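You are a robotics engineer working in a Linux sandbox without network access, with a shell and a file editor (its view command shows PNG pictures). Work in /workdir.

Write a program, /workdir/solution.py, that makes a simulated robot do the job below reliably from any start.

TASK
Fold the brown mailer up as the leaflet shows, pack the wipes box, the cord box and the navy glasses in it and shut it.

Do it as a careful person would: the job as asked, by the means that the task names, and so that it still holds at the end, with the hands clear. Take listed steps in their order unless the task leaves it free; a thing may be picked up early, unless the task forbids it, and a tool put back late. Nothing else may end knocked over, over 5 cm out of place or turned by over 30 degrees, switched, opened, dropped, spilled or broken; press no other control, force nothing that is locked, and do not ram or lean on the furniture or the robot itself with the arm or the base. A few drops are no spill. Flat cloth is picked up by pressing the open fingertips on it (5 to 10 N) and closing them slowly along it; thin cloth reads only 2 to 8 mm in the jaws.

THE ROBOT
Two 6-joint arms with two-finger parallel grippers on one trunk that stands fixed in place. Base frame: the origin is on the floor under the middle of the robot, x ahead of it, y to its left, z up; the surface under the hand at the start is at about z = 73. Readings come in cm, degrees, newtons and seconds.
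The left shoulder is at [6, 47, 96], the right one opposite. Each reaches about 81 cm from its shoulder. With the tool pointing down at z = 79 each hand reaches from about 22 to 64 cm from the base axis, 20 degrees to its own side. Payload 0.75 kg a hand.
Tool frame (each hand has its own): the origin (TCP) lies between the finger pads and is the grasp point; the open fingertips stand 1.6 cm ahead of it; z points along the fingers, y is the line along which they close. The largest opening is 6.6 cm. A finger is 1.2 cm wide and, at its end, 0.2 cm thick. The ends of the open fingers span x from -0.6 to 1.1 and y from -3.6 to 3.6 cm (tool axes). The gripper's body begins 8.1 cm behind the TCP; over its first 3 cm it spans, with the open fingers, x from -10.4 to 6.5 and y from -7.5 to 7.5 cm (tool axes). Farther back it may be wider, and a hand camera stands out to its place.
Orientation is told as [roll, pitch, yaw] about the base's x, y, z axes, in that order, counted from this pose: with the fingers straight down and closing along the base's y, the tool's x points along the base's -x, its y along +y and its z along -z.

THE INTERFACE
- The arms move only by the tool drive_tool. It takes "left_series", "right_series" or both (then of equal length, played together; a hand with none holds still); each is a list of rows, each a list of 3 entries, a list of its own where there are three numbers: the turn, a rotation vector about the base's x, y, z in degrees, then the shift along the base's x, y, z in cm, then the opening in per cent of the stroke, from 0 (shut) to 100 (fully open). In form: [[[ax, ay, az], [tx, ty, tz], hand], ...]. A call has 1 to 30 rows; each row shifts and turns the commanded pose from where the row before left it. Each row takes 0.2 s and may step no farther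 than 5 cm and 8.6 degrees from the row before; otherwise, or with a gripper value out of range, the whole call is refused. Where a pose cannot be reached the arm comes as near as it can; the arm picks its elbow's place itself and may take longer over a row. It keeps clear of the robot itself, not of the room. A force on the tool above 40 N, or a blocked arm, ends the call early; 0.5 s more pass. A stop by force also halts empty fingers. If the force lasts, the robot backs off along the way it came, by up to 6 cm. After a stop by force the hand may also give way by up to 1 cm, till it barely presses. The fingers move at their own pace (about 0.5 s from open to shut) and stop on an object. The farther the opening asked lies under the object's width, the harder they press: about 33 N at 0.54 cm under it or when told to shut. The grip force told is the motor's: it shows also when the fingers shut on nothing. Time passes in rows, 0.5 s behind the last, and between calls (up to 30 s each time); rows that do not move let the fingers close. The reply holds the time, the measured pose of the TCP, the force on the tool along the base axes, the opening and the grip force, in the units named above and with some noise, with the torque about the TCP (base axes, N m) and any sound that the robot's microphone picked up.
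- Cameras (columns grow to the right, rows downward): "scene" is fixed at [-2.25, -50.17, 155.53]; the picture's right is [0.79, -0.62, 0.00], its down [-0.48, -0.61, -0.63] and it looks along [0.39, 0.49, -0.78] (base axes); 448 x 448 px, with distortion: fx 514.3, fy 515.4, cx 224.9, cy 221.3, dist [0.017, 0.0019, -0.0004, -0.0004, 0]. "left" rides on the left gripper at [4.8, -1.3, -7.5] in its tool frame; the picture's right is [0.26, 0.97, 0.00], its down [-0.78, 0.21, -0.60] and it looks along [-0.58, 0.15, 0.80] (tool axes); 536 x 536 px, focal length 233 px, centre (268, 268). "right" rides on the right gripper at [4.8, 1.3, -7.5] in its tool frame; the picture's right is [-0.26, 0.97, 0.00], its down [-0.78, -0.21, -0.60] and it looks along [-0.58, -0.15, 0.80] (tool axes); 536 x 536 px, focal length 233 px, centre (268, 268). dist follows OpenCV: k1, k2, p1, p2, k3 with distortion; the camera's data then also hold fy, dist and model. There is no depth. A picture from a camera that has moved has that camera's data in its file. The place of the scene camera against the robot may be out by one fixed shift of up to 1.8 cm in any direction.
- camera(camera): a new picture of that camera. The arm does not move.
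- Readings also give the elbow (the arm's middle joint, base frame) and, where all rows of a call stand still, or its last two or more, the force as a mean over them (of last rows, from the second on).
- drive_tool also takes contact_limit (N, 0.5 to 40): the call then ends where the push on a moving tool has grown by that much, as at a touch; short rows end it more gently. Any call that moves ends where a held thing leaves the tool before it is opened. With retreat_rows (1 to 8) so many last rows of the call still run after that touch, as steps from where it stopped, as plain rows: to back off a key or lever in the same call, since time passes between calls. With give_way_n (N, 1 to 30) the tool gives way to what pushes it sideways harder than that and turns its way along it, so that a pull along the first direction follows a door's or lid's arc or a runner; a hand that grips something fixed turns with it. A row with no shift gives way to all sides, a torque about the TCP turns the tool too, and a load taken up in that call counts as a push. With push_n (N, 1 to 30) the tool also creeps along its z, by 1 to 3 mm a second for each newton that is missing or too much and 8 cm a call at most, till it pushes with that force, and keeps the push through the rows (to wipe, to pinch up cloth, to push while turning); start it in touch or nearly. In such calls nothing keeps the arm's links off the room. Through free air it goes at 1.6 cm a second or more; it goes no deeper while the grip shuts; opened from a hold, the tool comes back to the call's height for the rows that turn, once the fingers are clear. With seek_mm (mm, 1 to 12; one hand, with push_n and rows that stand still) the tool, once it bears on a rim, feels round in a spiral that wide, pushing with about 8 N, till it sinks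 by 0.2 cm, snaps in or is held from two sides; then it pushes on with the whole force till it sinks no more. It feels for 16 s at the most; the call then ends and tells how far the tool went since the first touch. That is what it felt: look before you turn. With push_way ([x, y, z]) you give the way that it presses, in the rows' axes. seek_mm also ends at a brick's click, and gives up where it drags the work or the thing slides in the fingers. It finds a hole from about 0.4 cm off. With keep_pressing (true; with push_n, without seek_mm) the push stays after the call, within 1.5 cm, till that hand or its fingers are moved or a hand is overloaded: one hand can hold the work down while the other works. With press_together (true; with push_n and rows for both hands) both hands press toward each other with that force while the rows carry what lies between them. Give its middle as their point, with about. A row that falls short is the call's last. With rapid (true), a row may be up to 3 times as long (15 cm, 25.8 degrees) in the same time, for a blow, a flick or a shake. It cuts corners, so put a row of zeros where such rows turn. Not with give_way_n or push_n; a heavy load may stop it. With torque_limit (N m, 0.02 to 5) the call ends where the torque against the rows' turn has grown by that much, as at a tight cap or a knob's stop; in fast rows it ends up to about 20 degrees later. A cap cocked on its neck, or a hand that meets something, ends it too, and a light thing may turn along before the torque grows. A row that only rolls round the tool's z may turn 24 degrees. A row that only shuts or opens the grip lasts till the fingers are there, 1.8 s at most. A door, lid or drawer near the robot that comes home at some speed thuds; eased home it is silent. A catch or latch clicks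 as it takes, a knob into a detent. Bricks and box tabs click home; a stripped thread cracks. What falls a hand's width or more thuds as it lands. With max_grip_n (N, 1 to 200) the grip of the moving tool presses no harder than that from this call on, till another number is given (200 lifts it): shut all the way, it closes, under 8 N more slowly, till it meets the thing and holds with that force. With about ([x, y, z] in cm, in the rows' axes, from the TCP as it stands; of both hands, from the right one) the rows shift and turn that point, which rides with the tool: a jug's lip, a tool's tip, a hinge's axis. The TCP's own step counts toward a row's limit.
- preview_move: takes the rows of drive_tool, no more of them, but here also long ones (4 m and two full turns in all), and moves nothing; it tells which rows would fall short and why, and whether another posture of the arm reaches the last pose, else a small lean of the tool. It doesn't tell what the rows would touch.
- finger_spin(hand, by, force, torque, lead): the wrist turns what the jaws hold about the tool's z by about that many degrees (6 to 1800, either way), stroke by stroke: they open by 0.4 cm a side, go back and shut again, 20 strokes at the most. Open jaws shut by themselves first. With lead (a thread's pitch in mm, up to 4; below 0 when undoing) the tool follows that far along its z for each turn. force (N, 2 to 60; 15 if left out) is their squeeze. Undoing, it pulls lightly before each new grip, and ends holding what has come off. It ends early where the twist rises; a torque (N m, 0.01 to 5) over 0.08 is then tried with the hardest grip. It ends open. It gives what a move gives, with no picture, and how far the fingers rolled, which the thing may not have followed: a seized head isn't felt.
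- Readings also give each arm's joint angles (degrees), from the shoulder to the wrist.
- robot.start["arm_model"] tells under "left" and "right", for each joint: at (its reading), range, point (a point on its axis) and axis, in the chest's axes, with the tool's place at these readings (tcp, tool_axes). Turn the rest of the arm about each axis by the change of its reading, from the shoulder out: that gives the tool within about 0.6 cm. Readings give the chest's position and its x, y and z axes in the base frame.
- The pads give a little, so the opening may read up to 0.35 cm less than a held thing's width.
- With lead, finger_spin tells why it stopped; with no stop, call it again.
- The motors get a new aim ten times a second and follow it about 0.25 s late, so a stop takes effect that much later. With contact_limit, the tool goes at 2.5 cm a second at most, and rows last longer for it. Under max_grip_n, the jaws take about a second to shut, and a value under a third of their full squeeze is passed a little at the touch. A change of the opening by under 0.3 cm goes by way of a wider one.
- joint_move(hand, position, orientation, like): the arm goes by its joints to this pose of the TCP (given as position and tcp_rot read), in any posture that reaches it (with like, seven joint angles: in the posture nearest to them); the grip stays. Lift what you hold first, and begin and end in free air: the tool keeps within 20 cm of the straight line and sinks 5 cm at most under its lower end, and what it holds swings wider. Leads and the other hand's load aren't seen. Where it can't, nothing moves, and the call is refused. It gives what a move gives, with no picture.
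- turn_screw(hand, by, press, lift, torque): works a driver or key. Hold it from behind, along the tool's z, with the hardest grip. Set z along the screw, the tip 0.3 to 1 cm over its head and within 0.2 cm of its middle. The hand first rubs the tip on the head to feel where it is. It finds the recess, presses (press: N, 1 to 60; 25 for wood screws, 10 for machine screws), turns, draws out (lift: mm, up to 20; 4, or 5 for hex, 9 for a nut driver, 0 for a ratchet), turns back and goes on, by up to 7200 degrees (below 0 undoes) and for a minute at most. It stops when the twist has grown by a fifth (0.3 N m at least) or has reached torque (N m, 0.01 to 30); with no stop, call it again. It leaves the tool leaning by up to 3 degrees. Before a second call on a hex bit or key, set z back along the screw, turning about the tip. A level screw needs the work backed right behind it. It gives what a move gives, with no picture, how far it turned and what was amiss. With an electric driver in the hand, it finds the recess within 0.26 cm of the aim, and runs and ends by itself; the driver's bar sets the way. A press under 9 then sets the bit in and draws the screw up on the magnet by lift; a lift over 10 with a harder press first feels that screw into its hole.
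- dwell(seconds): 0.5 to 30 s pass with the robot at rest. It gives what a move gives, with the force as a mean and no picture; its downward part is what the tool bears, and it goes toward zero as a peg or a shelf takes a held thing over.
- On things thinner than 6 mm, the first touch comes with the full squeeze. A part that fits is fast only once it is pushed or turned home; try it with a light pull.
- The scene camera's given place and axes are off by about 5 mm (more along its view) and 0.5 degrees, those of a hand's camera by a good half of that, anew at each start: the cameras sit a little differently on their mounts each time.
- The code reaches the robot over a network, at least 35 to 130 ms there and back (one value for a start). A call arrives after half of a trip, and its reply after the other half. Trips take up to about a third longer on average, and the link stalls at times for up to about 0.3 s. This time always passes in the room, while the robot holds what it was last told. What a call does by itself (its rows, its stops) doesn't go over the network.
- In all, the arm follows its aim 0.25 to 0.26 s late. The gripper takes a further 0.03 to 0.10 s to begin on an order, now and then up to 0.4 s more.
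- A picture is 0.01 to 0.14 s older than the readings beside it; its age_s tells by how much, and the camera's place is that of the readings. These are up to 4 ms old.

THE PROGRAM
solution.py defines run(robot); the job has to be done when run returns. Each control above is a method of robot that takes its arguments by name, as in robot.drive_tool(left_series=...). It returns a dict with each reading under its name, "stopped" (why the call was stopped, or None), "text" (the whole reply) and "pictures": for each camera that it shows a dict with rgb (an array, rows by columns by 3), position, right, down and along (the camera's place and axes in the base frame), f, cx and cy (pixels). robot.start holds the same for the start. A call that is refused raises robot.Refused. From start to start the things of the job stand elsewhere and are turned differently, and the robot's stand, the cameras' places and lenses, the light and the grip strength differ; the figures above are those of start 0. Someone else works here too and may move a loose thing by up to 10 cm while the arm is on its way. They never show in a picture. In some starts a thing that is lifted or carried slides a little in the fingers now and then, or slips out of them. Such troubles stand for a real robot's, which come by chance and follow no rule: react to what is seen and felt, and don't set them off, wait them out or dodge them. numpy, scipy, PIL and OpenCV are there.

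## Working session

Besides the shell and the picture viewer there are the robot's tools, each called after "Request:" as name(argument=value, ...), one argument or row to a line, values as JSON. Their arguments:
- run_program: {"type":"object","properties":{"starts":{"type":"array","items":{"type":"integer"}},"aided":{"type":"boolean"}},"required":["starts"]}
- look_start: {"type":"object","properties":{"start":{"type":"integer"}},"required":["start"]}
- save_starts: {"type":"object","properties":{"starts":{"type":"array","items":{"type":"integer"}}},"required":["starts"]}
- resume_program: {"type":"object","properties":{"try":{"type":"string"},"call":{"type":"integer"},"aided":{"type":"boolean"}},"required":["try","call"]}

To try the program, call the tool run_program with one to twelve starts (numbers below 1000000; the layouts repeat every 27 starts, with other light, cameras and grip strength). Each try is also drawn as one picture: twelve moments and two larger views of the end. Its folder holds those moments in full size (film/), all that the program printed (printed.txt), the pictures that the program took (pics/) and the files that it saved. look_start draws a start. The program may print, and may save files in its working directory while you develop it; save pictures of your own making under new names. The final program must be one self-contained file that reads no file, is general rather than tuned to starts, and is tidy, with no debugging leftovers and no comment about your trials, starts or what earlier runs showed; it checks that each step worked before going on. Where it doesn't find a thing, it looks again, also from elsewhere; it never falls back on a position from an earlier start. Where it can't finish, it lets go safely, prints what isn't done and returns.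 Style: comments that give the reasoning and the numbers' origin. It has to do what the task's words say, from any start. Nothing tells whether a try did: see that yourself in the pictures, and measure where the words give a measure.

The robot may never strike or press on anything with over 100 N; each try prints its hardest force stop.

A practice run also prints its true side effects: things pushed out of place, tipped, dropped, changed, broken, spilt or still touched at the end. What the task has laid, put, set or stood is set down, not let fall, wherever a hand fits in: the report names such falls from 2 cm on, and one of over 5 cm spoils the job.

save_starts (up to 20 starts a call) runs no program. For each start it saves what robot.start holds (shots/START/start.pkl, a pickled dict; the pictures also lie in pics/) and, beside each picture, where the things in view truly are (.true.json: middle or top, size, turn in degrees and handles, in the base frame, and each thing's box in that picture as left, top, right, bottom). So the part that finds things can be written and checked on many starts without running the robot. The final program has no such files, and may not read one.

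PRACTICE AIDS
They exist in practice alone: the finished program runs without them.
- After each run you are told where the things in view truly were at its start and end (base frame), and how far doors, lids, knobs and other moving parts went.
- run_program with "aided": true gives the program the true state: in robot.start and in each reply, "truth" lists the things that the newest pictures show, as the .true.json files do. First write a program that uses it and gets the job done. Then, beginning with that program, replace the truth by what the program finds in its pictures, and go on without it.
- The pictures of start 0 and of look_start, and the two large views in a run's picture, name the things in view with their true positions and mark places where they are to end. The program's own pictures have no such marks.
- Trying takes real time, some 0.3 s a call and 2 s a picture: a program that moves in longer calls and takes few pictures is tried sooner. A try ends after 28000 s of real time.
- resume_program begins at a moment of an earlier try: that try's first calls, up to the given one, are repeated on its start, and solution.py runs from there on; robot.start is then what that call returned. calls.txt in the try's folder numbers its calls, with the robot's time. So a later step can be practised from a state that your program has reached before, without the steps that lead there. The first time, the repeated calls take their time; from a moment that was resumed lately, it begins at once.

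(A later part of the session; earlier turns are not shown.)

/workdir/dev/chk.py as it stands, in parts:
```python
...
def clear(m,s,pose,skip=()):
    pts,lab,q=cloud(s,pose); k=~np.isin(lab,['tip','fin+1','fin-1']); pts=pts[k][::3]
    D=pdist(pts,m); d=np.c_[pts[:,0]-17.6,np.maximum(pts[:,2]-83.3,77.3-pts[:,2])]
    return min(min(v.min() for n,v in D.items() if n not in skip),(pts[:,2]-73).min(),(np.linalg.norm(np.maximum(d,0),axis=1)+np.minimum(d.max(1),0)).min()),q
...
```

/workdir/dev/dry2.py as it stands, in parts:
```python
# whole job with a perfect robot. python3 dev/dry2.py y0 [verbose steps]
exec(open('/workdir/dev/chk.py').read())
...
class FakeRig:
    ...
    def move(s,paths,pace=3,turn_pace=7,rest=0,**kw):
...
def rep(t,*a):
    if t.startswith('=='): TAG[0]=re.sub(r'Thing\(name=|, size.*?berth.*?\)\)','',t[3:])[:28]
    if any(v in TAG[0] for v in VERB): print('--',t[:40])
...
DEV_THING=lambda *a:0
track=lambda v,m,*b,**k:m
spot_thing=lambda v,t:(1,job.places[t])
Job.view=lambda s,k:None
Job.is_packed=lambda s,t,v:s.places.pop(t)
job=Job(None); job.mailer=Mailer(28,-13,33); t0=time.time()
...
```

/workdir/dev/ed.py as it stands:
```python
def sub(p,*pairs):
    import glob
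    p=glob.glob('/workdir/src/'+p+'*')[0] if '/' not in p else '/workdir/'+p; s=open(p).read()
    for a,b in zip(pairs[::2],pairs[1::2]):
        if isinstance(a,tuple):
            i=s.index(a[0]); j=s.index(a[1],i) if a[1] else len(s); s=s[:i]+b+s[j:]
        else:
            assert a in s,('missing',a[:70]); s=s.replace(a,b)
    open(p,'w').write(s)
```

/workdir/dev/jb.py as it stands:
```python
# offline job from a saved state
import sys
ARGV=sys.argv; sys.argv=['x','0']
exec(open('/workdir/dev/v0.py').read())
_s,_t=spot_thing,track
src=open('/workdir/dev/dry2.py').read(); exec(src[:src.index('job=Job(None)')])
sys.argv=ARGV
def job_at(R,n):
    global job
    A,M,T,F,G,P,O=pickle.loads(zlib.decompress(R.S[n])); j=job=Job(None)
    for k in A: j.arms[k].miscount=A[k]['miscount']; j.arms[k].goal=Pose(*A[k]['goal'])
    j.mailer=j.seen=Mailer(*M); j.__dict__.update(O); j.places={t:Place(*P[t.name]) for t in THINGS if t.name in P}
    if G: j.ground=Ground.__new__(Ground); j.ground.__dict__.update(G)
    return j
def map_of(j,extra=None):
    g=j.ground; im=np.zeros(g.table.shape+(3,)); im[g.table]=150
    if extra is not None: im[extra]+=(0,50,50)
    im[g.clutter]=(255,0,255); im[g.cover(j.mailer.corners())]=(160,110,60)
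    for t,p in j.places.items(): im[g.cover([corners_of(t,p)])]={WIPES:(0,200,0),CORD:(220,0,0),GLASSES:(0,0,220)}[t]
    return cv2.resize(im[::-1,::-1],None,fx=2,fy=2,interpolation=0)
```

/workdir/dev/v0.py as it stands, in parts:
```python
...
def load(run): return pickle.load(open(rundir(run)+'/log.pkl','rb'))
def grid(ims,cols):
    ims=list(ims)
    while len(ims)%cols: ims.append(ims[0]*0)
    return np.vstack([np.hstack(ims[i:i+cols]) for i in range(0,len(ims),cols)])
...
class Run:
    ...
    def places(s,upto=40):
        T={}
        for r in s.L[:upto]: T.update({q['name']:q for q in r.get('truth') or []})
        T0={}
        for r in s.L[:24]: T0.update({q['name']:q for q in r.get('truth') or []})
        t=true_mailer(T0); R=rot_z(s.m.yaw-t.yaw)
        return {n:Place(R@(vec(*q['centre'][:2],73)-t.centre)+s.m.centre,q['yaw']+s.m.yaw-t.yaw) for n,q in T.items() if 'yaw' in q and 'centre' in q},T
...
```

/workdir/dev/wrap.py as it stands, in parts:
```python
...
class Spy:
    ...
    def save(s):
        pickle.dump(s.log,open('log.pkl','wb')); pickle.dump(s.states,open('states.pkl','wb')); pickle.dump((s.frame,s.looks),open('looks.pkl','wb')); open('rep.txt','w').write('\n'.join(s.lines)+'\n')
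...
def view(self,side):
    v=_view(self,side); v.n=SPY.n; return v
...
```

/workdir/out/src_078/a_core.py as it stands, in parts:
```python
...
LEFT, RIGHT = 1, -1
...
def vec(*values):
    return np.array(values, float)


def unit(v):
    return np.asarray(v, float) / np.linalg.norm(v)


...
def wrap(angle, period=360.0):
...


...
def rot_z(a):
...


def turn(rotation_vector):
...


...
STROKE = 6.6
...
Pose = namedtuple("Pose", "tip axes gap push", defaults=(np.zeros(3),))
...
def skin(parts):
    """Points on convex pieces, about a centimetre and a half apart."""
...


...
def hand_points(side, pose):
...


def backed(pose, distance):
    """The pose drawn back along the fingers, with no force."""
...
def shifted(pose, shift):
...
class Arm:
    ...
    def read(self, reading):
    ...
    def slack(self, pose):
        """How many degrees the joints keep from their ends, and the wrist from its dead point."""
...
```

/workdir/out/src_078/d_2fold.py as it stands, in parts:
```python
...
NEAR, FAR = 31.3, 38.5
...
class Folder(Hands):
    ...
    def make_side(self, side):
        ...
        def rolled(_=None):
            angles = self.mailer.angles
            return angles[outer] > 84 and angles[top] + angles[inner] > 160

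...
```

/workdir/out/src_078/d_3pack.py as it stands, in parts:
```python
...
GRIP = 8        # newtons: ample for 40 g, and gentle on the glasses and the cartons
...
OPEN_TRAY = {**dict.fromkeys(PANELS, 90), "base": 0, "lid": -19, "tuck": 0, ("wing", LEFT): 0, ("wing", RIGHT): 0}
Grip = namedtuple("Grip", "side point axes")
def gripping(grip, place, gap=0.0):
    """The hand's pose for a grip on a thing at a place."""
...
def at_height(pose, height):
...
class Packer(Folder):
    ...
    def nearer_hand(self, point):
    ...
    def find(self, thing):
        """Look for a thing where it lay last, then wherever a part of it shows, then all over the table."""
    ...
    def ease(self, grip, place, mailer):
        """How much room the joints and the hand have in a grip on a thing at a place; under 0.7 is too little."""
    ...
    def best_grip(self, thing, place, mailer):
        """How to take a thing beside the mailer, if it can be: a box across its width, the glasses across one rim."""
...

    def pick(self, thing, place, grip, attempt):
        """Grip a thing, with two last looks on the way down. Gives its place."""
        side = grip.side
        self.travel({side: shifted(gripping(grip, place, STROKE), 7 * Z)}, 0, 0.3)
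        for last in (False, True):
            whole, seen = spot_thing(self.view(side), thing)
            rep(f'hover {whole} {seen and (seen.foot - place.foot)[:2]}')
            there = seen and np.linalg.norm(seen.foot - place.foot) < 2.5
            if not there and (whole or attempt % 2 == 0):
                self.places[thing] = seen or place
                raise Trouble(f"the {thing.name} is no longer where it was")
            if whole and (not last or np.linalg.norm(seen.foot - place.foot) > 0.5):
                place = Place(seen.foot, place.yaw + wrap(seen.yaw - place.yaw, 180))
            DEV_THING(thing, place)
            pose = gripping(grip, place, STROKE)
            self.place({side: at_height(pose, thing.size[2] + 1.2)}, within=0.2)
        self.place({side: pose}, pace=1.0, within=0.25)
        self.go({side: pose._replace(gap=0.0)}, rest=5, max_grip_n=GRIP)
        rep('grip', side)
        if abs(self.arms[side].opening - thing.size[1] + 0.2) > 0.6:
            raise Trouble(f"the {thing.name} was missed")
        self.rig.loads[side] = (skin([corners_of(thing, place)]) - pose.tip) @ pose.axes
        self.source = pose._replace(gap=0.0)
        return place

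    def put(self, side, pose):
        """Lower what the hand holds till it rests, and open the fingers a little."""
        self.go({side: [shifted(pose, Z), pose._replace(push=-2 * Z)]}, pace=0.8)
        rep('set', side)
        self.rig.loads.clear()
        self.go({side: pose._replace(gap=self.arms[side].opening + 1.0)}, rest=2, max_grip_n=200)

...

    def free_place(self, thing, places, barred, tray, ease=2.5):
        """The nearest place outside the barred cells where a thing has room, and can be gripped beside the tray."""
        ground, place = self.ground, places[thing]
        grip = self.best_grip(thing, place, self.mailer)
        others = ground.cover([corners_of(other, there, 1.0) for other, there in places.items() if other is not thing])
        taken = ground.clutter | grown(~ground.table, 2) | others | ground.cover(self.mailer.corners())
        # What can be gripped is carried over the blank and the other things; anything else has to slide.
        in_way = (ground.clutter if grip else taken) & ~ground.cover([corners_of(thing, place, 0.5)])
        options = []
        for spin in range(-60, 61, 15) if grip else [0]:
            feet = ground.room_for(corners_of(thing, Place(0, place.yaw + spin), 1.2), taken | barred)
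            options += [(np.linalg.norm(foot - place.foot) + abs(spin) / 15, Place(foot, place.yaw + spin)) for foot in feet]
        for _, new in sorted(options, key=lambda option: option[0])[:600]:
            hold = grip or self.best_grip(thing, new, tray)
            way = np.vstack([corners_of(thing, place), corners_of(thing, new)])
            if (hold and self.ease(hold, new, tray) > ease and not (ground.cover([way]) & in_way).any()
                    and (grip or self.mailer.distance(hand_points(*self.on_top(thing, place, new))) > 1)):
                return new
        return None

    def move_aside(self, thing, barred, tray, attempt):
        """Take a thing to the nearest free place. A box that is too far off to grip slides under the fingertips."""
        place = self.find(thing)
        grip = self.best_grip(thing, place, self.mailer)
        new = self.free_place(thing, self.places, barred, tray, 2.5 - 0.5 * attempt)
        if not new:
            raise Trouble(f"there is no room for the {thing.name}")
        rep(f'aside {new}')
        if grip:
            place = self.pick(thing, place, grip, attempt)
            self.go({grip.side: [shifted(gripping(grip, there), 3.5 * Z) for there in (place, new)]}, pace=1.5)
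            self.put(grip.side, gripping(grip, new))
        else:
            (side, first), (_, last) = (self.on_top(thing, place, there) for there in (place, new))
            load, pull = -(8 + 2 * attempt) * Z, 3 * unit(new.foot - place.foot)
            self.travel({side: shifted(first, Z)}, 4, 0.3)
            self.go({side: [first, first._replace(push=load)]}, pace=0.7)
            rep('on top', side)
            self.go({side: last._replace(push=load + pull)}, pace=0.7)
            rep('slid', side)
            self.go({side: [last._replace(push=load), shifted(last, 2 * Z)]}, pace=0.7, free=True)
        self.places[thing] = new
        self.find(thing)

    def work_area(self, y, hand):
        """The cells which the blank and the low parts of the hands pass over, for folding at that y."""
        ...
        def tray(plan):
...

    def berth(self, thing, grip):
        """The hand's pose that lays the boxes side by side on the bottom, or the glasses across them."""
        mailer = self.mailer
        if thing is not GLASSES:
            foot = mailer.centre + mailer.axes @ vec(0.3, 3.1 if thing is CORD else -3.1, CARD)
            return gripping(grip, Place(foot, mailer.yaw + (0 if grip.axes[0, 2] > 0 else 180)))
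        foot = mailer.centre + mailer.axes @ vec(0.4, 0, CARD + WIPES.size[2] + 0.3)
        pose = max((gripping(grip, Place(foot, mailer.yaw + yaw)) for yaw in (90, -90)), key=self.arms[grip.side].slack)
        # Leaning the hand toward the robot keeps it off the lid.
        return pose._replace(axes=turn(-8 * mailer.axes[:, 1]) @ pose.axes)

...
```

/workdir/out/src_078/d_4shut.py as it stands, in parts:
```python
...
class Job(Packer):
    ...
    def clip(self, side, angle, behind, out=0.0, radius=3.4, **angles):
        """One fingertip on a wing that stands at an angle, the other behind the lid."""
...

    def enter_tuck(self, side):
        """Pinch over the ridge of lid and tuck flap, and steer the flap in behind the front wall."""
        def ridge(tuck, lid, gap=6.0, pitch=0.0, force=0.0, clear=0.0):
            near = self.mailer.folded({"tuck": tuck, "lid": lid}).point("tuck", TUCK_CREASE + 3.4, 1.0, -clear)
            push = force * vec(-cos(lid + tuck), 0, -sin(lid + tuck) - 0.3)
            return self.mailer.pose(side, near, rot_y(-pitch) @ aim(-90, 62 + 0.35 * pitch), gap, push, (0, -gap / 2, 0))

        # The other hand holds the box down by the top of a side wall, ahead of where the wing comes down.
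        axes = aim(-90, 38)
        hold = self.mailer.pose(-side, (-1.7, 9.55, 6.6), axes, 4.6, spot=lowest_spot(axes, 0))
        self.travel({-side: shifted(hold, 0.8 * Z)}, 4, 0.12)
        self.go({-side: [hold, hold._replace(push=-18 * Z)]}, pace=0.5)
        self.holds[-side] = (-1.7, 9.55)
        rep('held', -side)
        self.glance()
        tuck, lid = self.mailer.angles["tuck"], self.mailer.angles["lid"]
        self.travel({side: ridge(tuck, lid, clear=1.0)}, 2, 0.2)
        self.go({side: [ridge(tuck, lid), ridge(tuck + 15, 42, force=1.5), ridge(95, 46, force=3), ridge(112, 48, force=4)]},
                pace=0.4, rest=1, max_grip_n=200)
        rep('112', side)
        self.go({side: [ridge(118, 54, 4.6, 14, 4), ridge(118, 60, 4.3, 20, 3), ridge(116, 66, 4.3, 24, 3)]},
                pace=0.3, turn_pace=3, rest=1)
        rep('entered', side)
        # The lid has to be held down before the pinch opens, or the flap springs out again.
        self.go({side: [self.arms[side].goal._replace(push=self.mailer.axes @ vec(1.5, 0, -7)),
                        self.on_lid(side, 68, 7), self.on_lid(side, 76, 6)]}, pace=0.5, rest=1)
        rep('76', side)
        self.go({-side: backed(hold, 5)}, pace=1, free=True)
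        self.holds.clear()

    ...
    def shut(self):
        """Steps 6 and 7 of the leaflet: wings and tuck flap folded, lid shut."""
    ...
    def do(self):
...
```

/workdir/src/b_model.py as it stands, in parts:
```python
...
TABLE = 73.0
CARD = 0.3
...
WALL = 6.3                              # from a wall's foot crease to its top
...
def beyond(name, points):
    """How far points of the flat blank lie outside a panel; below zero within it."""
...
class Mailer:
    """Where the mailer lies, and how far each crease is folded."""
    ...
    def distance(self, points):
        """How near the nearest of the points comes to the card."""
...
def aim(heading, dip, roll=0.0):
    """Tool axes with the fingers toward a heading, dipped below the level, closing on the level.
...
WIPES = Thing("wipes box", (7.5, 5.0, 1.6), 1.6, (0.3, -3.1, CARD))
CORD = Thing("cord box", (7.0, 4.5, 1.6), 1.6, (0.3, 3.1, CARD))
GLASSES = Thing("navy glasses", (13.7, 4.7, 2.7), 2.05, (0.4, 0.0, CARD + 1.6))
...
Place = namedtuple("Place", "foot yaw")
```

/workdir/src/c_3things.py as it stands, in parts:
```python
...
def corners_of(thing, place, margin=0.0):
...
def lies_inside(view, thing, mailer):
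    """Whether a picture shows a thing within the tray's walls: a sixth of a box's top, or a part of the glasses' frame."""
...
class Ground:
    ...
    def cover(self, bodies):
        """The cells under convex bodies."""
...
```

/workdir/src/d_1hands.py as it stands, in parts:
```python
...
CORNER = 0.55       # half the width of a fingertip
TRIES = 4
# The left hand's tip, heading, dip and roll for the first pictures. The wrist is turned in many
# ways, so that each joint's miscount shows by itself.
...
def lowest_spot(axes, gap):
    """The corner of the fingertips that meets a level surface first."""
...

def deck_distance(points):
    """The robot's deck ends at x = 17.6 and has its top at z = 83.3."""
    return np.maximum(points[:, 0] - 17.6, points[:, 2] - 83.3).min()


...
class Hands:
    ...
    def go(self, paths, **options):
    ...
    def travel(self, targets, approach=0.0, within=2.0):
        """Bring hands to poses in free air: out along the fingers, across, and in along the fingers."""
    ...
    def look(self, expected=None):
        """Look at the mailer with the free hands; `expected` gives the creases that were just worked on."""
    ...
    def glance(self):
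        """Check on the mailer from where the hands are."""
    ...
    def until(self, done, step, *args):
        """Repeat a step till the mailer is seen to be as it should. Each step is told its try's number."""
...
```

```bash
cd /workdir && cat > /tmp/e.py <<'EOF'
exec(open('/workdir/dev/ed.py').read())
sub('d_3',
 '''        """Grip a thing, with two last looks on the way down. Gives its place."""''',
 '''        """Grip a thing, with two last looks on the way down, and lift it off the table."""''',
 ('''        self.rig.loads[side] = (skin([corners_of''','''    def put('''),
 '''        load = skin([corners_of(thing, place)])
        self.rig.loads[side] = (load - pose.tip) @ pose.axes
        # An end that lies under the robot's deck is drawn out first.
        self.source = shifted(pose._replace(gap=0.0), max(0.0, DECK + 1.5 - load[:, 0].min()) * X)
        self.go({side: [shifted(self.arms[side].goal, Z), shifted(self.source, Z), shifted(self.source, height * Z)]}, pace=1.5)

''',
 'def pick(self, thing, place, grip, attempt):','def pick(self, thing, place, grip, height, attempt):',
 ('''    def free_place(''','''        taken = ground.clutter'''),
 '''    def free_place(self, thing, places, barred, tray, care=1.0):
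        """The nearest place outside the barred cells where a thing has room, and can be gripped beside the tray.

        The margins shrink with `care`, from 1 down to 0.
        """
        def claim(other):
            """A thing that is out of reach needs a lane toward the robot as well."""
            corners = corners_of(other, places[other], care)
            return corners if self.best_grip(other, places[other], tray) else np.vstack([corners, corners - 8 * care * X])

        ground, place = self.ground, places[thing]
        grip = self.best_grip(thing, place, self.mailer)
        others = ground.cover([claim(other) for other in places if other is not thing])
''',
 'Place(0, place.yaw + spin), 1.2)','Place(0, place.yaw + spin), 0.5 + 0.7 * care)',
 'self.ease(hold, new, tray) > ease and','self.ease(hold, new, tray) > 1 + 1.5 * care and',
 'tray, 2.5 - 0.5 * attempt)','tray, 1 - attempt / (TRIES - 1))',
 '''            place = self.pick(thing, place, grip, attempt)
            self.go({grip.side: [shifted(gripping(grip, there), 3.5 * Z) for there in (place, new)]}, pace=1.5)
''','''            self.pick(thing, place, grip, 3.5, attempt)
            self.go({grip.side: shifted(gripping(grip, new), 3.5 * Z)}, pace=1.5)
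''',
 ('    def berth(',None),
 '''    def berth(self, thing):
        return Place(self.mailer.centre + self.mailer.axes @ thing.berth, self.mailer.yaw + 90 * (thing is GLASSES))

    def laying(self, thing, grip):
        """The hand's pose that lays a thing in its berth. Leaning the hand toward the robot keeps it off the lid."""
        foot, yaw = self.berth(thing)
        if thing is not GLASSES:
            return gripping(grip, Place(foot, yaw + (0 if grip.axes[0, 2] > 0 else 180)))
        pose = max((gripping(grip, Place(foot + 0.3 * Z, yaw + flip)) for flip in (0, 180)), key=self.arms[grip.side].slack)
        return pose._replace(axes=turn(-8 * self.mailer.axes[:, 1]) @ pose.axes)

    def carry_in(self, thing, grip):
        side, arm = grip.side, self.arms[grip.side]
        self.travel({side: shifted(at_height(self.laying(thing, grip), 9.5), -self.mailer.axes[:, 0])})
        self.glance()
        goal = self.laying(thing, grip)
        self.place({side: at_height(goal, 8.5)})
        self.put(side, goal)
        over = shifted(at_height(arm.goal, 9.5), -2 * self.mailer.axes[:, 0])
        self.go({side: [at_height(arm.goal, 8.5), over, over._replace(gap=STROKE)]}, pace=1.5, rest=2, free=True)

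    def is_berthed(self, thing, place):
        """Whether a thing leaves room for the next, and for the tuck flap that comes down aslant behind the front wall."""
        berth = self.berth(thing)
        along, across, _ = abs((place.foot - berth.foot) @ self.mailer.axes)
        front = ((corners_of(thing, place) - self.mailer.centre) @ self.mailer.axes @ (1, 0, -0.25)).min()
        rep(f'berth {along:.1f} {across:.1f} {wrap(place.yaw - berth.yaw, 180):.0f} front {front:.1f}')
        return along < 1.5 and across < 1.2 and abs(wrap(place.yaw - berth.yaw, 180)) < 12 and front > -4.8

    def nudge(self, side, thing, place):
        """Slide a thing that lies in the tray toward its berth. It may lean on a wall, so the fingertips feel for it."""
        mailer, berth = self.mailer, self.berth(thing)
        spin = np.clip(wrap(berth.yaw - place.yaw, 180), -40, 40)
        # The hand fits between the walls only near the middle.
        u, v = np.clip(((place.foot - mailer.centre) @ mailer.axes)[:2], (-1.8, -4.4), (2, 4.4))
        touch = mailer.pose(side, (u, side * v, thing.berth[2] + thing.top + 3), aim(0, 78, 180), 6.4 if thing is GLASSES else 3.0)
        first = touch._replace(axes=rot_z(-spin / 2) @ touch.axes)
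        last = touch._replace(tip=berth.foot + rot_z(spin) @ (touch.tip - place.foot), axes=rot_z(spin / 2) @ touch.axes)
        self.place({side: [at_height(first, 9.5), first]}, within=0.3, pace=1.5)
        self.go({side: first}, rest=12, push_n=3, push_way=[0, 0, -1])
        rep('on it', side)
        self.go({side: [last._replace(push=2 * unit(last.tip - first.tip + 0.01)), last]}, pace=0.4, turn_pace=4, rest=1, push_n=3, push_way=[0, 0, -1])
        rep('nudged', side)
        self.rig.move({side: shifted(last, 6 * Z)}, pace=1.5, free=True)

    def straighten(self, side, thing):
        """Check how a thing lies in the tray, and bring it to its berth if it has slid in the fingers or dropped."""
        for attempt in range(TRIES + 1):
            _, place = spot_thing(self.view(side), thing, thing.berth[2])
            DEV_THING(thing, place) if place else None
            if attempt == TRIES or (place and self.is_berthed(thing, place)):
                return
            if attempt:
                if not place or beyond("base", (place.foot[None] - self.mailer.centre) @ self.mailer.axes) > 0:
                    return
                self.nudge(side, thing, place)
            # With the camera on the lid's side, the whole bottom shows.
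            self.travel({side: self.mailer.pose(side, (-2, 1, 11.5), aim(0, 72, 180), STROKE)})
            self.glance()

    def shows_inside(self, thing, views):
        return any(lies_inside(view, thing, self.mailer) for view in views if view.place[2] > TABLE + 16)

    def pack(self, thing, attempt):
        side = self.nearer_hand(self.places[thing].foot)
        # After a slip the thing may have dropped into the tray.
        if not (attempt and self.shows_inside(thing, self.look())):
            place = self.find(thing)
            grip = self.best_grip(thing, place, self.mailer)
            if not grip:
                for other in self.places:
                    self.find(other)
                self.move_aside(thing, False, self.mailer, attempt)
                return
            self.pick(thing, place, grip, 7, attempt)
            self.carry_in(thing, grip)
            side = grip.side
        self.straighten(side, thing)
        if self.shows_inside(thing, [self.view(side), *self.look()]):
            del self.places[thing]
''')
sub('d_1','''def deck_distance(points):
    """The robot's deck ends at x = 17.6 and has its top at z = 83.3."""
    return np.maximum(points[:, 0] - 17.6, points[:, 2] - 83.3).min()''','''def deck_distance(points):
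    return np.maximum(points[:, 0] - DECK, points[:, 2] - DECK_TOP).min()''',
'TRIES = 4\n','''DECK, DECK_TOP = 17.6, 83.3     # the front and the top of the robot's deck, which overhangs the table
TRIES = 4
''')
sub('d_4','''        angles = self.mailer.angles
        return angles["back"] + angles["lid"] > 174 and angles["tuck"] > 80''','''        """The lid is level to within 0.6 cm at its front, and the tuck flap points down."""
        angles = self.mailer.angles
        return angles["back"] + angles["lid"] > 176.5 and angles["tuck"] > 70''')
sub('dev/dry2.py','spot_thing=lambda v,t:(1,job.places[t])','spot_thing=lambda v,t,f=0:(1,job.berth(t) if f else job.places[t])','Job.is_packed=lambda s,t,v:s.places.pop(t)','Job.shows_inside=lambda s,t,v:True')
EOF
python3 /tmp/e.py && timeout 500 python3 dev/s28.py
cat > dev/s34.py <<'EOF'
exec(open('/workdir/dev/jb.py').read())
R=Run('78_36'); j=job_at(R,37); ims=[]
for plan in [(1,1),(4,1),(7,1)]:
    area=j.work_area(*plan); tray=Mailer(FAR,plan[0],0,OPEN_TRAY); j=job_at(R,37)
    t0=time.time()
    n=j.free_place(GLASSES,j.places,area,tray); print(plan,n,j.best_grip(WIPES,j.places[WIPES],tray) is not None)
    if n: j.places[GLASSES]=n
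    n=j.free_place(WIPES,j.places,area,tray); print(n,j.places[WIPES],time.time()-t0)
    if n: j.places[WIPES]=n
    else: j.mailer=tray; print('later',j.free_place(WIPES,j.places,False,tray))
    ims.append(map_of(j,area))
save(grid(ims,3))
EOF
python3 dev/s34.py
```

```text
cord box [52. 41.] 173 3 load,hand,tilt,slack,ahead [  1.6   3.3  -9.1  16.6 -62.2]
navy glasses [ 44. -19.] 48 2 load,hand,tilt,slack,ahead [  0.6   2.3  -8.    7.5 -51.5]
wipes box [ 62. -40.] 159 -6 load,hand,tilt,slack,ahead [  1.4   3.4  -0.5  21.2 -62.3]
wipes box [ 62. -28.] 90 3 load,hand,tilt,slack,ahead [  1.4   3.3 -14.5   7.8 -65.3]
wipes box [ 63. -22.] 178 -2 load,hand,tilt,slack,ahead [  1.4   2.5  -0.8  12.6 -62.7]
cord box [44. 32.] 103 1 load,hand,tilt,slack,ahead [  1.6   3.3 -27.7  17.2 -51.5]
wipes box [ 42. -21.] 75 -1 load,hand,tilt,slack,ahead [  1.4   2.5 -29.1  11.8 -51.5]
cord box [55. 13.] 20 -5 load,hand,tilt,slack,ahead [  1.6   0.3  -0.3  11.3 -55.1]
wipes box [ 62. -27.] 125 4 load,hand,tilt,slack,ahead [  1.4   3.4  -0.6   5.3 -63.6]
wipes box [ 63. -32.] 150 -1 load,hand,tilt,slack,ahead [  1.4   3.2  -0.2  15.1 -63.9]
cord box [44. 26.] 96 3 load,hand,tilt,slack,ahead [  1.6   3.4 -28.1  18.9 -51.5]
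navy glasses [ 56. -11.] 46 5 load,hand,tilt,slack,ahead [  1.8   0.4  -8.    5.1 -55.8]
cord box [52. 21.] 17 1 load,hand,tilt,slack,ahead [  1.6   1.9 -25.6   5.  -57.5]
wipes box [ 45. -17.] 13 2 load,hand,tilt,slack,ahead [  1.4   0.2  -0.8  11.  -51.5]
wipes box [ 61. -28.] 57 -6 load,hand,tilt,slack,ahead [  1.4   3.2  -9.3  18.6 -62.6]
wipes box [ 61. -24.] 128 0 load,hand,tilt,slack,ahead [  1.4   2.7  -0.9   6.8 -62.2]
131
(1, 1) None False
Place(foot=array([ 61., -22.,  73.]), yaw=92) Place(foot=array([ 63.6, -21.8,  73. ]), yaw=92) 0.17012786865234375
(4, 1) Place(foot=array([ 42., -27.,  73.]), yaw=18) False
Place(foot=array([ 61., -22.,  73.]), yaw=92) Place(foot=array([ 63.6, -21.8,  73. ]), yaw=92) 0.06774067878723145
(7, 1) Place(foot=array([ 42., -24.,  73.]), yaw=18) False
Place(foot=array([ 61., -22.,  73.]), yaw=92) Place(foot=array([ 63.6, -21.8,  73. ]), yaw=92) 0.07249331474304199
```

View /workdir/out/a.png

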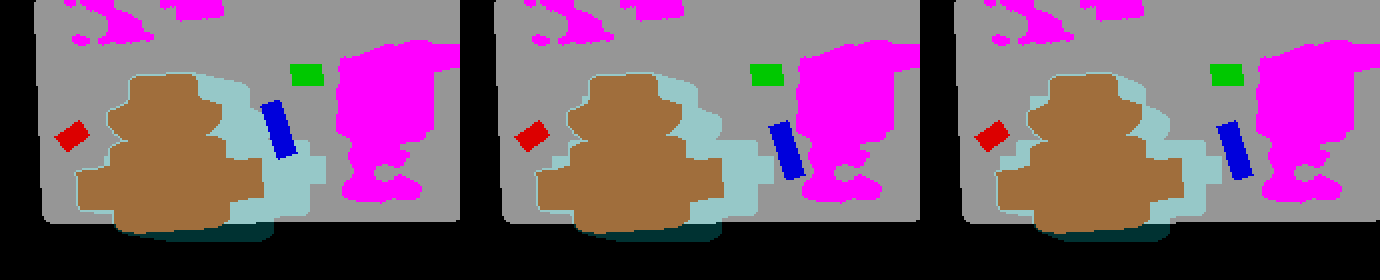

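```bash
cd /workdir && cat > dev/e55.py <<'EOF'
def main(job,resumed):
    if not resumed: return job.do()
    job.pack(CORD,1)
    job.until(lambda _: GLASSES not in job.places, job.pack, GLASSES)
    job.shut()
EOF
./mk e55 78_49 471
```

```text
(no output)
```

Request:
resume_program(
  try="runs/078_start49",
  call=471,
  aided=true,
)

```text
start 49: the program ran to its end; ended at 1304 s after 200 calls; force stops 0; side effects: none; picture: runs/079_start49/film.png
truly, at the start (base frame, cm): brown mailer middle [32.2, 3.0, 73.1], turned -88.0 degrees; wipes box middle [45.3, -19.0, 73.8], turned 71.0 degrees; brown mailer inside top [32.6, 3.0, 73.3], turned -88.0 degrees; cord box middle [54.5, 27.9, 73.8], turned 144.0 degrees; navy glasses middle [37.5, -29.1, 74.3], turned -8.0 degrees; brown mailer left back ear middle [39.9, 15.1, 73.1], turned to 0.0 degrees (shut 90.0, open 0.0); brown mailer left outer wall middle [31.7, 16.0, 73.1], turned to -0.0 degrees (shut 90.0, open 0.0); brown mailer left wall top middle [31.5, 19.5, 73.1], turned to -0.0 degrees (shut 90.0, open 0.0); brown mailer left inner wall middle [31.4, 22.9, 73.1], turned to -0.0 degrees (shut 90.0, open 0.0); brown mailer left lid wing middle [48.2, 14.7, 73.1], turned to 0.0 degrees (shut 90.0, open 0.0); brown mailer back wall middle [40.5, 3.3, 73.1], turned to -0.0 degrees (shut 90.0, open 0.0); brown mailer left front ear middle [23.6, 14.4, 73.1], turned to -0.0 degrees (shut 90.0, open 0.0); brown mailer lid middle [48.6, 3.7, 73.1], turned to -0.0 degrees (shut 90.0, open 0.0); brown mailer right wall top middle [32.9, -13.5, 73.1], turned to -0.0 degrees (shut 90.0, open 0.0); brown mailer right outer wall middle [32.8, -10.0, 73.1], turned to -0.0 degrees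 (shut 90.0, open 0.0); brown mailer right inner wall middle [33.0, -16.9, 73.1], turned to -0.0 degrees (shut 90.0, open 0.0)
truly, at the end (base frame, cm): brown mailer middle [39.3, 1.5, 73.1], turned -91.0 degrees; cord box middle [37.9, 4.3, 74.1], turned 179.0 degrees; brown mailer right wall top middle [39.1, -8.0, 79.4], turned to 92.8 degrees (shut 90.0, open 0.0); brown mailer left wall top middle [39.5, 11.1, 79.4], turned to 92.1 degrees (shut 90.0, open 0.0); brown mailer right lid wing middle [39.7, -6.7, 77.7], turned to 102.9 degrees (shut 90.0, open 0.0); brown mailer left lid wing middle [40.1, 10.0, 77.7], turned to 96.7 degrees (shut 90.0, open 0.0); brown mailer right outer wall middle [39.1, -8.3, 76.3], turned to 89.5 degrees (shut 90.0, open 0.0); brown mailer right inner wall middle [39.1, -7.6, 76.4], turned to 86.6 degrees (shut 90.0, open 0.0); brown mailer left outer wall middle [39.5, 11.4, 76.3], turned to 89.5 degrees (shut 90.0, open 0.0); brown mailer right back ear middle [42.3, -8.0, 76.4], turned to 89.4 degrees (shut 90.0, open 0.0); brown mailer right front ear middle [36.0, -7.9, 76.3], turned to 89.4 degrees (shut 90.0, open 0.0); brown mailer left front ear middle [36.4, 11.1, 76.3], turned to 89.4 degrees (shut 90.0, open 0.0); brown mailer left back ear middle [42.7, 11.0, 76.4], turned to 89.4 degrees (shut 90.0, open 0.0); brown mailer lid middle [40.1, 1.5, 80.0], turned to 89.4 degrees (shut 90.0, open 0.0); brown mailer tuck flap middle [34.7, 1.6, 77.8], turned to 87.4 degrees (shut 90.0, open 0.0); brown mailer back wall middle [44.8, 1.4, 76.3], turned to 84.1 degrees (shut 90.0, open 0.0)
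truly, parts that move: brown mailer left back ear turns from 90 (shut) to 0 (open) degrees: 0 at the start, -76.2 to 162.4 on the way, 89.4 at the end; brown mailer left outer wall turns from 90 (shut) to 0 (open) degrees: -0 at the start, -0.1 to 90.4 on the way, 89.5 at the end; brown mailer left wall top turns from 90 (shut) to 0 (open) degrees: -0 at the start, -0.2 to 98.5 on the way, 92.1 at the end; brown mailer left inner wall turns from 90 (shut) to 0 (open) degrees: -0 at the start, -0.1 to 110.2 on the way, 87.3 at the end; brown mailer left lid wing turns from 90 (shut) to 0 (open) degrees: 0 at the start, 0 to 172 on the way, 96.7 at the end; brown mailer back wall turns from 90 (shut) to 0 (open) degrees: -0 at the start, -0 to 162.1 on the way, 84.1 at the end; brown mailer left front ear turns from 90 (shut) to 0 (open) degrees: -0 at the start, -76.2 to 172 on the way, 89.4 at the end; brown mailer lid turns from 90 (shut) to 0 (open) degrees: -0 at the start, -47.3 to 90 on the way, 89.4 at the end
ABORT the step 'shut lid' failed 4 times 1304s real 495s; shut_lid(-1,) 1 shut_lid(-1,) 2 shut_lid(-1,) 3
```

```bash
cd /workdir; ./r 79_49 . 50 200
```

```text
477 look fit0.82 err(-0.1,-0.1,-0) tR-5 iR+5: | M(38.6,0.5,0.7) f=88 b=88 l=-19 beL=89 feL=89 oL=90 tL=93 iL=86 beR=89 feR=89 oR=90 tR=95 iR=85
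  478 cord box at [35.2 -0.6] 44 err [-1.3  -3.63] 43
478 berth 3.6 4.1 43 front -7.8: |
481 look fit0.88 err(-0.1,0.0,-1) tR-5 iR+5: |
  482 cord box at [35.6  3. ] 2 err [-0.9  -0.03] 1
482 berth 3.2 0.6 2 front -6.9: |
485 on it: l p[-1.5 1.8 3.4] e[0.3 -0.6 -1.5] F[0 0 1] g3.04 | M(38.1,0.5,2.8)
486 nudged: l p[1.6 3.2 0.4] e[0.2 0.1 -4.5] F[-2 3 6] g3.04 | M(36.7,0.4,4.6) l=-24 tilt2
490 look fit0.90 err(-0.0,0.0,-1) tR-5 iR+5: | M(37.0,0.5,3.8) l=-22
  491 cord box at [35.2  2.8] 4 err [-0.2  -0.13] 0
491 berth 1.9 0.7 1 front -5.6: |
495 on it: l p[-1.2 1.8 3.1] e[0.3 -0.6 -1.8] F[0 -1 0] g3.04 |
496 nudged: l p[0.4 2.6 1.9] e[0.1 -0.5 -3. ] F[-2 2 2] g3.0 | M(37.8,0.7,2.5)
500 look fit0.89 err(-0.1,0.0,-0) tR-5 iR+5: |
  501 cord box at [36.4  3.4] 2 err [0.1  0.07] -1
501 berth 1.5 0.4 -0 front -5.2: |
504 on it: l p[-1.2 2.5 1.9] e[0. -0.2 -3. ] F[-1 2 1] g3.04 |
505 nudged: l p[0.4 2.9 1.9] e[0.1 -0.2 -3. ] F[-1 3 4] g3.04 | M(39.1,1.2,0.5)
509 look fit0.90 err(-0.1,0.0,-0) tR-5 iR+5: |
  510 cord box at [37.8  3.8] 2 err [ 0.09 -0.12] 1
517 look fit0.86 err(-0.1,-0.1,-0) tR-5 iR+5: |
517 == pack('navy glasses',) 0 t991 |
  520 navy glasses at [ 37.6 -29.6] 352 err [ 0.01 -0.12] 0
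522 hover True [-0.2 0. ]: |
  522 navy glasses at [ 37.4 -29.6] 352 err [-0.19 -0.12] 0
525 hover False [0. 0.]: |
  525 navy glasses at [ 37.4 -29.6] 352 err [-0.19 -0.12] 0
530 grip: r p[1.3 -31.2 0.9] e[-0.1 -0.1 0. ] F[2 1 -1] g4.49 |
534 look fit0.74 err(-0.3,-0.1,-1) tR-5 iR+5: |
538 set: r p[0.3 -3.2 3.3] e[-0.1 -0. 0.2] F[1 1 0] g4.49 |
  541 navy glasses at [39.  1.] 270 err [0.   0.18] -1
541 berth 0.2 0.1 0 front -3.3: |
549 look fit0.83 err(-0.1,-0.1,-0) tR-5 iR+5: |
549 == crease_tuck(-1,) 0 t1040 |
553 pinch: l p[7.1 11.6 10.6] e[0.2 0. 0.2] F[2 -1 0] g0.2 |
557 pinch: r p[10.6 -4.5 19. ] e[0.1 0.1 -0. ] F[2 1 0] g0.2 |
558 tuck: r p[5.6 -4.5 15.5] e[0. 0.1 0.1] F[-2 -1 3] g0.2 | l=-20 t=116
561 let go: | t=57
563 let go: |
569 look fit0.82 err(-0.1,-0.1,-0) tR-5 iR+5: |
569 == fold_wing(1, False) 0 t1080 |
572 pinch: r p[7.1 -4.7 18.5] e[-0. -0.1 -0.1] F[2 1 0] g0.2 |
575 pinch: l p[6.8 11.5 10.3] e[-0.1 -0.1 -0.1] F[1 -1 0] g0.2 | M(38.9,1.3,0.1)
579 let go: | wL=45
583 105: l p[6.8 8.5 11.5] e[0.3 0.4 0. ] F[-3 3 0] g4.99 | M(39.2,1.1,0.6) wL=101
585 clip: l p[7.3 5.8 11.4] e[0.3 0.3 0.1] F[-3 4 1] g0.59 | M(39.3,0.9,0.1) wL=172
588 let go: | wL=97
595 look fit0.80 err(-0.1,-0.1,-0) tR-5 iR+5: |
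595 == fold_wing(-1, True) 0 t1143 |
599 pinch: l p[6.7 4.5 18.7] e[0. -0.1 0.1] F[2 -1 0] g0.2 | M(39.5,1.0,0.1) l=-18
```

```bash
cd /workdir && cat > /tmp/e.py <<'EOF'
exec(open('/workdir/dev/ed.py').read())
sub('d_4',('''        # The other hand holds the box down by the top''','''        tuck, lid = self.mailer'''),'''        self.hold_wall(-side)
''')
sub('d_3','''    def nudge(self''','''    def hold_wall(self, side):
        """Hold the tray down by the top of a side wall, ahead of where the lid's wing comes down."""
        axes, point = aim(-90, 38), (-1.7, 9.55)
        pose = self.mailer.pose(side, (*point, WALL + CARD), axes, 4.6, spot=lowest_spot(axes, 0))
        if self.holds.get(side) != point:
            self.travel({side: shifted(pose, 0.8 * Z)}, 4, 0.12)
            self.go({side: [pose, pose._replace(push=-18 * Z)]}, pace=0.5)
            self.holds[side] = point
            rep('held', side)
            self.glance()

    def nudge(self''',
'''        mailer, berth = self.mailer, self.berth(thing)
''','''        self.hold_wall(-side)
        mailer, berth = self.mailer, self.berth(thing)
''',
'''        self.straighten(side, thing)
''','''        self.straighten(side, thing)
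        self.holds.clear()
''')
EOF
python3 /tmp/e.py; cat > dev/e55.py <<'EOF'
def main(job,resumed):
    if not resumed: return job.do()
    job.straighten(LEFT,CORD)
EOF
./mk e55 78_49 471
```

```text
(no output)
```

Request:
resume_program(
  try="runs/078_start49",
  call=471,
  aided=true,
)

```text
start 49: the program ran to its end; ended at 986 s after 38 calls; force stops 0; side effects: order box right roll is still touched; picture: runs/080_start49/film.png
truly, at the start (base frame, cm): brown mailer middle [32.2, 3.0, 73.1], turned -88.0 degrees; wipes box middle [45.3, -19.0, 73.8], turned 71.0 degrees; brown mailer inside top [32.6, 3.0, 73.3], turned -88.0 degrees; cord box middle [54.5, 27.9, 73.8], turned 144.0 degrees; navy glasses middle [37.5, -29.1, 74.3], turned -8.0 degrees; brown mailer left back ear middle [39.9, 15.1, 73.1], turned to 0.0 degrees (shut 90.0, open 0.0); brown mailer left outer wall middle [31.7, 16.0, 73.1], turned to -0.0 degrees (shut 90.0, open 0.0); brown mailer left wall top middle [31.5, 19.5, 73.1], turned to -0.0 degrees (shut 90.0, open 0.0); brown mailer left inner wall middle [31.4, 22.9, 73.1], turned to -0.0 degrees (shut 90.0, open 0.0); brown mailer left lid wing middle [48.2, 14.7, 73.1], turned to 0.0 degrees (shut 90.0, open 0.0); brown mailer back wall middle [40.5, 3.3, 73.1], turned to -0.0 degrees (shut 90.0, open 0.0); brown mailer left front ear middle [23.6, 14.4, 73.1], turned to -0.0 degrees (shut 90.0, open 0.0); brown mailer lid middle [48.6, 3.7, 73.1], turned to -0.0 degrees (shut 90.0, open 0.0); brown mailer right wall top middle [32.9, -13.5, 73.1], turned to -0.0 degrees (shut 90.0, open 0.0); brown mailer right outer wall middle [32.8, -10.0, 73.1], turned to -0.0 degrees (shut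 90.0, open 0.0); brown mailer right inner wall middle [33.0, -16.9, 73.1], turned to -0.0 degrees (shut 90.0, open 0.0)
truly, at the end (base frame, cm): brown mailer middle [38.3, 0.8, 73.2], turned -89.0 degrees; wipes box middle [38.5, -2.0, 74.1], turned 2.0 degrees; brown mailer inside top [38.7, 0.9, 73.3], turned -89.0 degrees; cord box middle [36.2, 3.4, 76.1], turned -179.0 degrees; navy glasses middle [37.5, -29.1, 74.3], turned -8.0 degrees; brown mailer right wall top middle [38.5, -8.7, 79.4], turned to 94.9 degrees (shut 90.0, open 0.0); brown mailer right outer wall middle [38.5, -9.0, 76.3], turned to 89.6 degrees (shut 90.0, open 0.0); brown mailer right inner wall middle [38.5, -8.3, 76.3], turned to 84.4 degrees (shut 90.0, open 0.0); brown mailer right back ear middle [41.5, -8.6, 76.2], turned to 89.4 degrees (shut 90.0, open 0.0); brown mailer right lid wing middle [45.6, -10.0, 84.1], turned to 0.1 degrees (shut 90.0, open 0.0); brown mailer front wall middle [33.0, 0.7, 76.3], turned to 87.1 degrees (shut 90.0, open 0.0); brown mailer lid middle [45.4, 1.0, 84.1], turned to -18.7 degrees (shut 90.0, open 0.0); brown mailer left wall top middle [38.1, 10.4, 79.4], turned to 93.0 degrees (shut 90.0, open 0.0); brown mailer back wall middle [43.5, 1.0, 76.3], turned to 88.3 degrees (shut 90.0, open 0.0); brown mailer left front ear middle [35.0, 10.3, 76.3], turned to 89.4 degrees (shut 90.0, open 0.0); brown mailer left inner wall middle [38.1, 10.0, 76.4], turned to 86.3 degrees (shut 90.0, open 0.0)
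truly, parts that move: brown mailer left back ear turns from 90 (shut) to 0 (open) degrees: 0 at the start, 0 to 89.4 on the way, 89.4 at the end; brown mailer left outer wall turns from 90 (shut) to 0 (open) degrees: -0 at the start, -0 to 89.6 on the way, 89.5 at the end; brown mailer left wall top turns from 90 (shut) to 0 (open) degrees: -0 at the start, -0 to 93.1 on the way, 93 at the end; brown mailer left inner wall turns from 90 (shut) to 0 (open) degrees: -0 at the start, -0 to 86.3 on the way, 86.3 at the end; brown mailer left lid wing turns from 90 (shut) to 0 (open) degrees: 0 at the start, 0 to 0.9 on the way, 0.9 at the end; brown mailer back wall turns from 90 (shut) to 0 (open) degrees: -0 at the start, -0 to 88.3 on the way, 88.3 at the end; brown mailer left front ear turns from 90 (shut) to 0 (open) degrees: -0 at the start, -0 to 89.4 on the way, 89.4 at the end; brown mailer lid turns from 90 (shut) to 0 (open) degrees: -0 at the start, -18.7 to -0 on the way, -18.7 at the end
END 984s real 97s;
```

```bash
cd /workdir; ./r 80_49 . 50 200
```

```text
  472 cord box at [35.2 -0.8] 44 err [-1.3  -3.83] 43
472 berth 3.6 4.3 44 front -7.8: | M(38.6,0.5,0.7) f=88 b=88 l=-19 beL=89 feL=89 oL=90 tL=93 iL=86 beR=89 feR=89 oR=90 tR=95 iR=85
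475 look fit0.88 err(-0.1,0.0,-1) tR-5 iR+5: |
  476 cord box at [35.8  2.8] 2 err [-0.7  -0.23] 1
476 berth 3.0 0.8 2 front -6.7: |
480 held: r p[-1.5 -9. 7.3] e[0.2 -0. -0.1] F[-1 0 16] g4.6 |
482 look fit0.88 err(-0.0,0.0,-0) tR-5 iR+5: |
485 on it: l p[-1.4 1.8 3.7] e[0.4 -0.5 -1.2] F[1 -1 1] g2.96 |
486 nudged: l p[1.4 3.4 1.2] e[0.2 0.3 -3.7] F[-1 3 1] g2.96 |
490 look fit0.88 err(-0.0,-0.0,-0) tR-5 iR+5: |
  491 cord box at [35.6  2.8] 2 err [-0.8  -0.23] 1
491 berth 3.2 0.8 2 front -6.9: |
494 on it: l p[-1.2 2.1 3.5] e[0.6 -0.2 -1.4] F[1 -1 1] g2.96 |
495 nudged: l p[1.7 3.5 0.9] e[0.3 0.4 -4. ] F[-1 3 2] g2.96 |
499 look fit0.89 err(-0.1,0.0,-0) tR-5 iR+5: |
  500 cord box at [35.6  2.8] 178 err [-0.8  -0.23] -3
500 berth 3.1 0.7 -3 front -6.9: |
503 on it: l p[-1.5 2.1 3.8] e[0.3 -0.2 -1.1] F[0 2 3] g3.0 |
504 nudged: l p[1.6 3.5 1.3] e[0.3 0.4 -3.6] F[-1 2 1] g3.0 |
508 look fit0.89 err(-0.0,0.0,-0) tR-5 iR+5: |
  509 cord box at [35.4  2.8] 174 err [-1.   -0.23] -7
509 END: |
```

```bash
cd /workdir && ls runs/080_start49/pics | head -30 | tr '\n' ' '; python3 -c "
exec(open('dev/v0.py').read())
fs=sorted(glob.glob('runs/080_start49/pics/*.png'))
save(grid([np.array(Image.open(f))[...,:3] for f in fs if 'scene' not in f][-9:-5],4)[::1,::1])
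"
```

```text
526_right.json 526_right.png 527_left.json 527_left.png 529_left.json 529_left.png 530_right.json 530_right.png 531_left.json 531_left.png 536_left.json 536_left.png 537_right.json 537_right.png 544_left.json 544_left.png 545_right.json 545_right.png 546_left.json 546_left.png 553_left.json 553_left.png 554_right.json 554_right.png 555_left.json 555_left.png 563_left.json 563_left.png 564_right.json 564_right.png 
```

View /workdir/out/a.png

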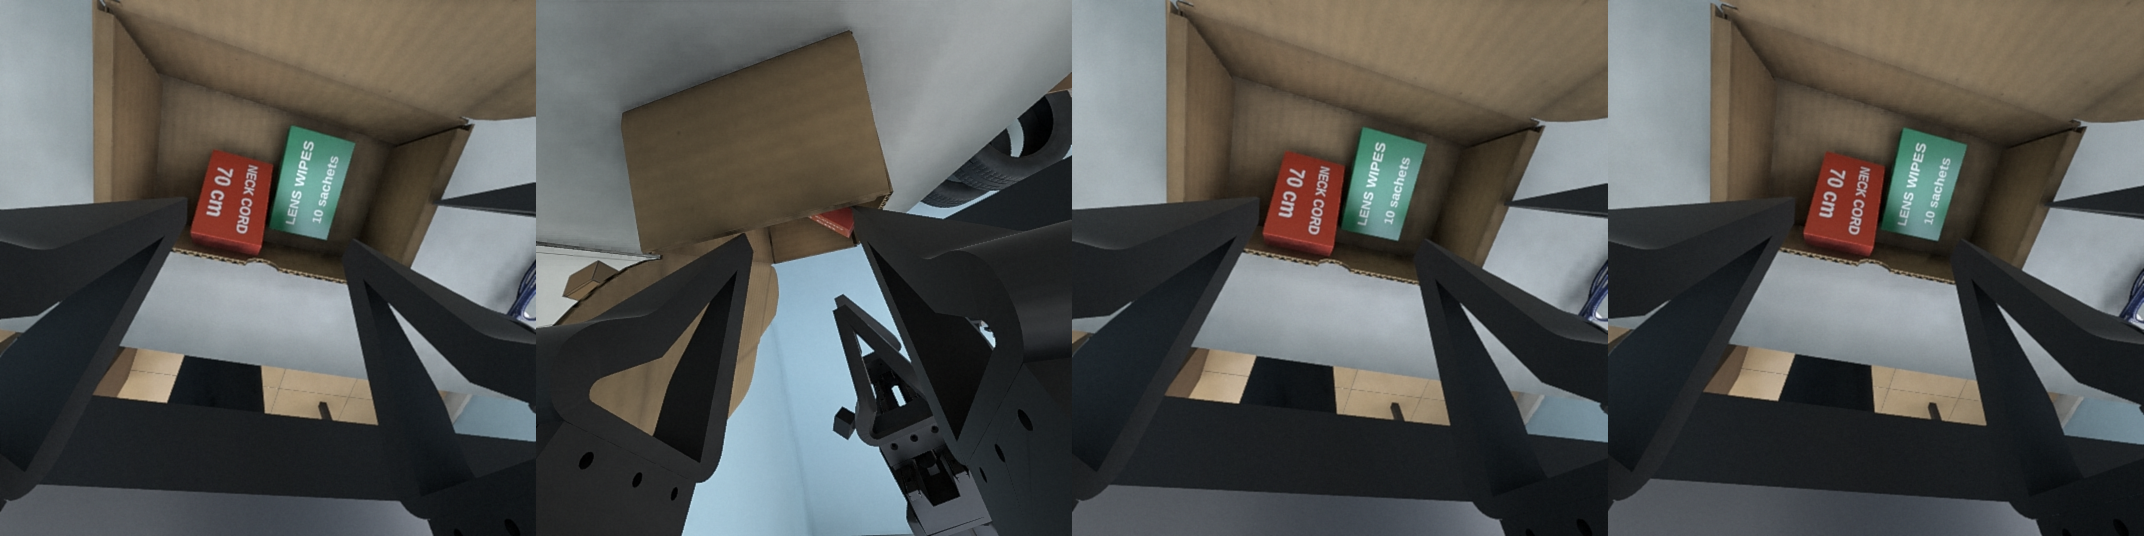

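```bash
cd /workdir && cat > /tmp/e.py <<'EOF'
exec(open('/workdir/dev/ed.py').read())
sub('d_4','''    def enter_tuck(''','''    def hold_wall(self, side):
        """Hold the box down by the top of a side wall, ahead of where the wing comes down."""
        axes, point = aim(-90, 38), (-1.7, 9.55)
        pose = self.mailer.pose(side, (*point, WALL + CARD), axes, 4.6, spot=lowest_spot(axes, 0))
        self.travel({side: shifted(pose, 0.8 * Z)}, 4, 0.12)
        self.go({side: [pose, pose._replace(push=-18 * Z)]}, pace=0.5)
        self.holds[side] = point
        rep('held', side)
        self.glance()

    def enter_tuck(''','backed(hold, 5)','backed(self.arms[-side].goal, 5)')
sub('d_3',('    def hold_wall(','    def straighten('),'''    def lay_again(self, side, thing, place):
        """Grip a thing in the tray anew and lay it in its berth. False if the fingers do not fit beside it."""
        def taking(goal):
            return Pose(place.foot + spin @ (goal.tip - berth.foot), spin @ goal.axes, min(thing.size[1] + 1.6, STROKE))

        def room(goal):
            return min(min(self.mailer.distance(hand_points(side, shifted(pose, 0.5 * Z))), self.arms[side].slack(pose))
                       for pose in (goal, taking(goal)))

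        berth = self.berth(thing)
        spin = rot_z(wrap(place.yaw - berth.yaw, 180))
        grips = ([Grip(side, vec(x, 0, 0.9), aim(0, 90)) for x in (-3.2, 3.2)] if thing is GLASSES else
                 [Grip(side, vec(x, 0, 0.55), aim(0, 82, 180)) for x in (0, -1, 1, -2, 2)])
        goal = max((self.laying(thing, grip) for grip in grips), key=room)
        rep(f'room {room(goal):.1f}')
        if room(goal) < 0.1:
            return False
        self.travel({side: at_height(taking(goal), 8.5)}, 0, 0.2)
        self.go({side: taking(goal)}, pace=0.8)
        self.go({side: taking(goal)._replace(gap=0.0)}, rest=5, max_grip_n=GRIP)
        rep('regrip', side)
        self.put(side, goal)
        self.go({side: at_height(self.arms[side].goal, 8.5)}, pace=1.5, free=True)
        return True

''',
'''            if attempt:
                if not place or beyond("base", (place.foot[None] - self.mailer.centre) @ self.mailer.axes) > 0:
                    return
                self.nudge(side, thing, place)
''','''            if attempt and not (place and np.linalg.norm(place.foot - self.mailer.centre) < 8 and self.lay_again(side, thing, place)):
                return
''','''        self.holds.clear()
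''','')
EOF
python3 /tmp/e.py; ./mk e55 78_49 471
```

```text
(no output)
```

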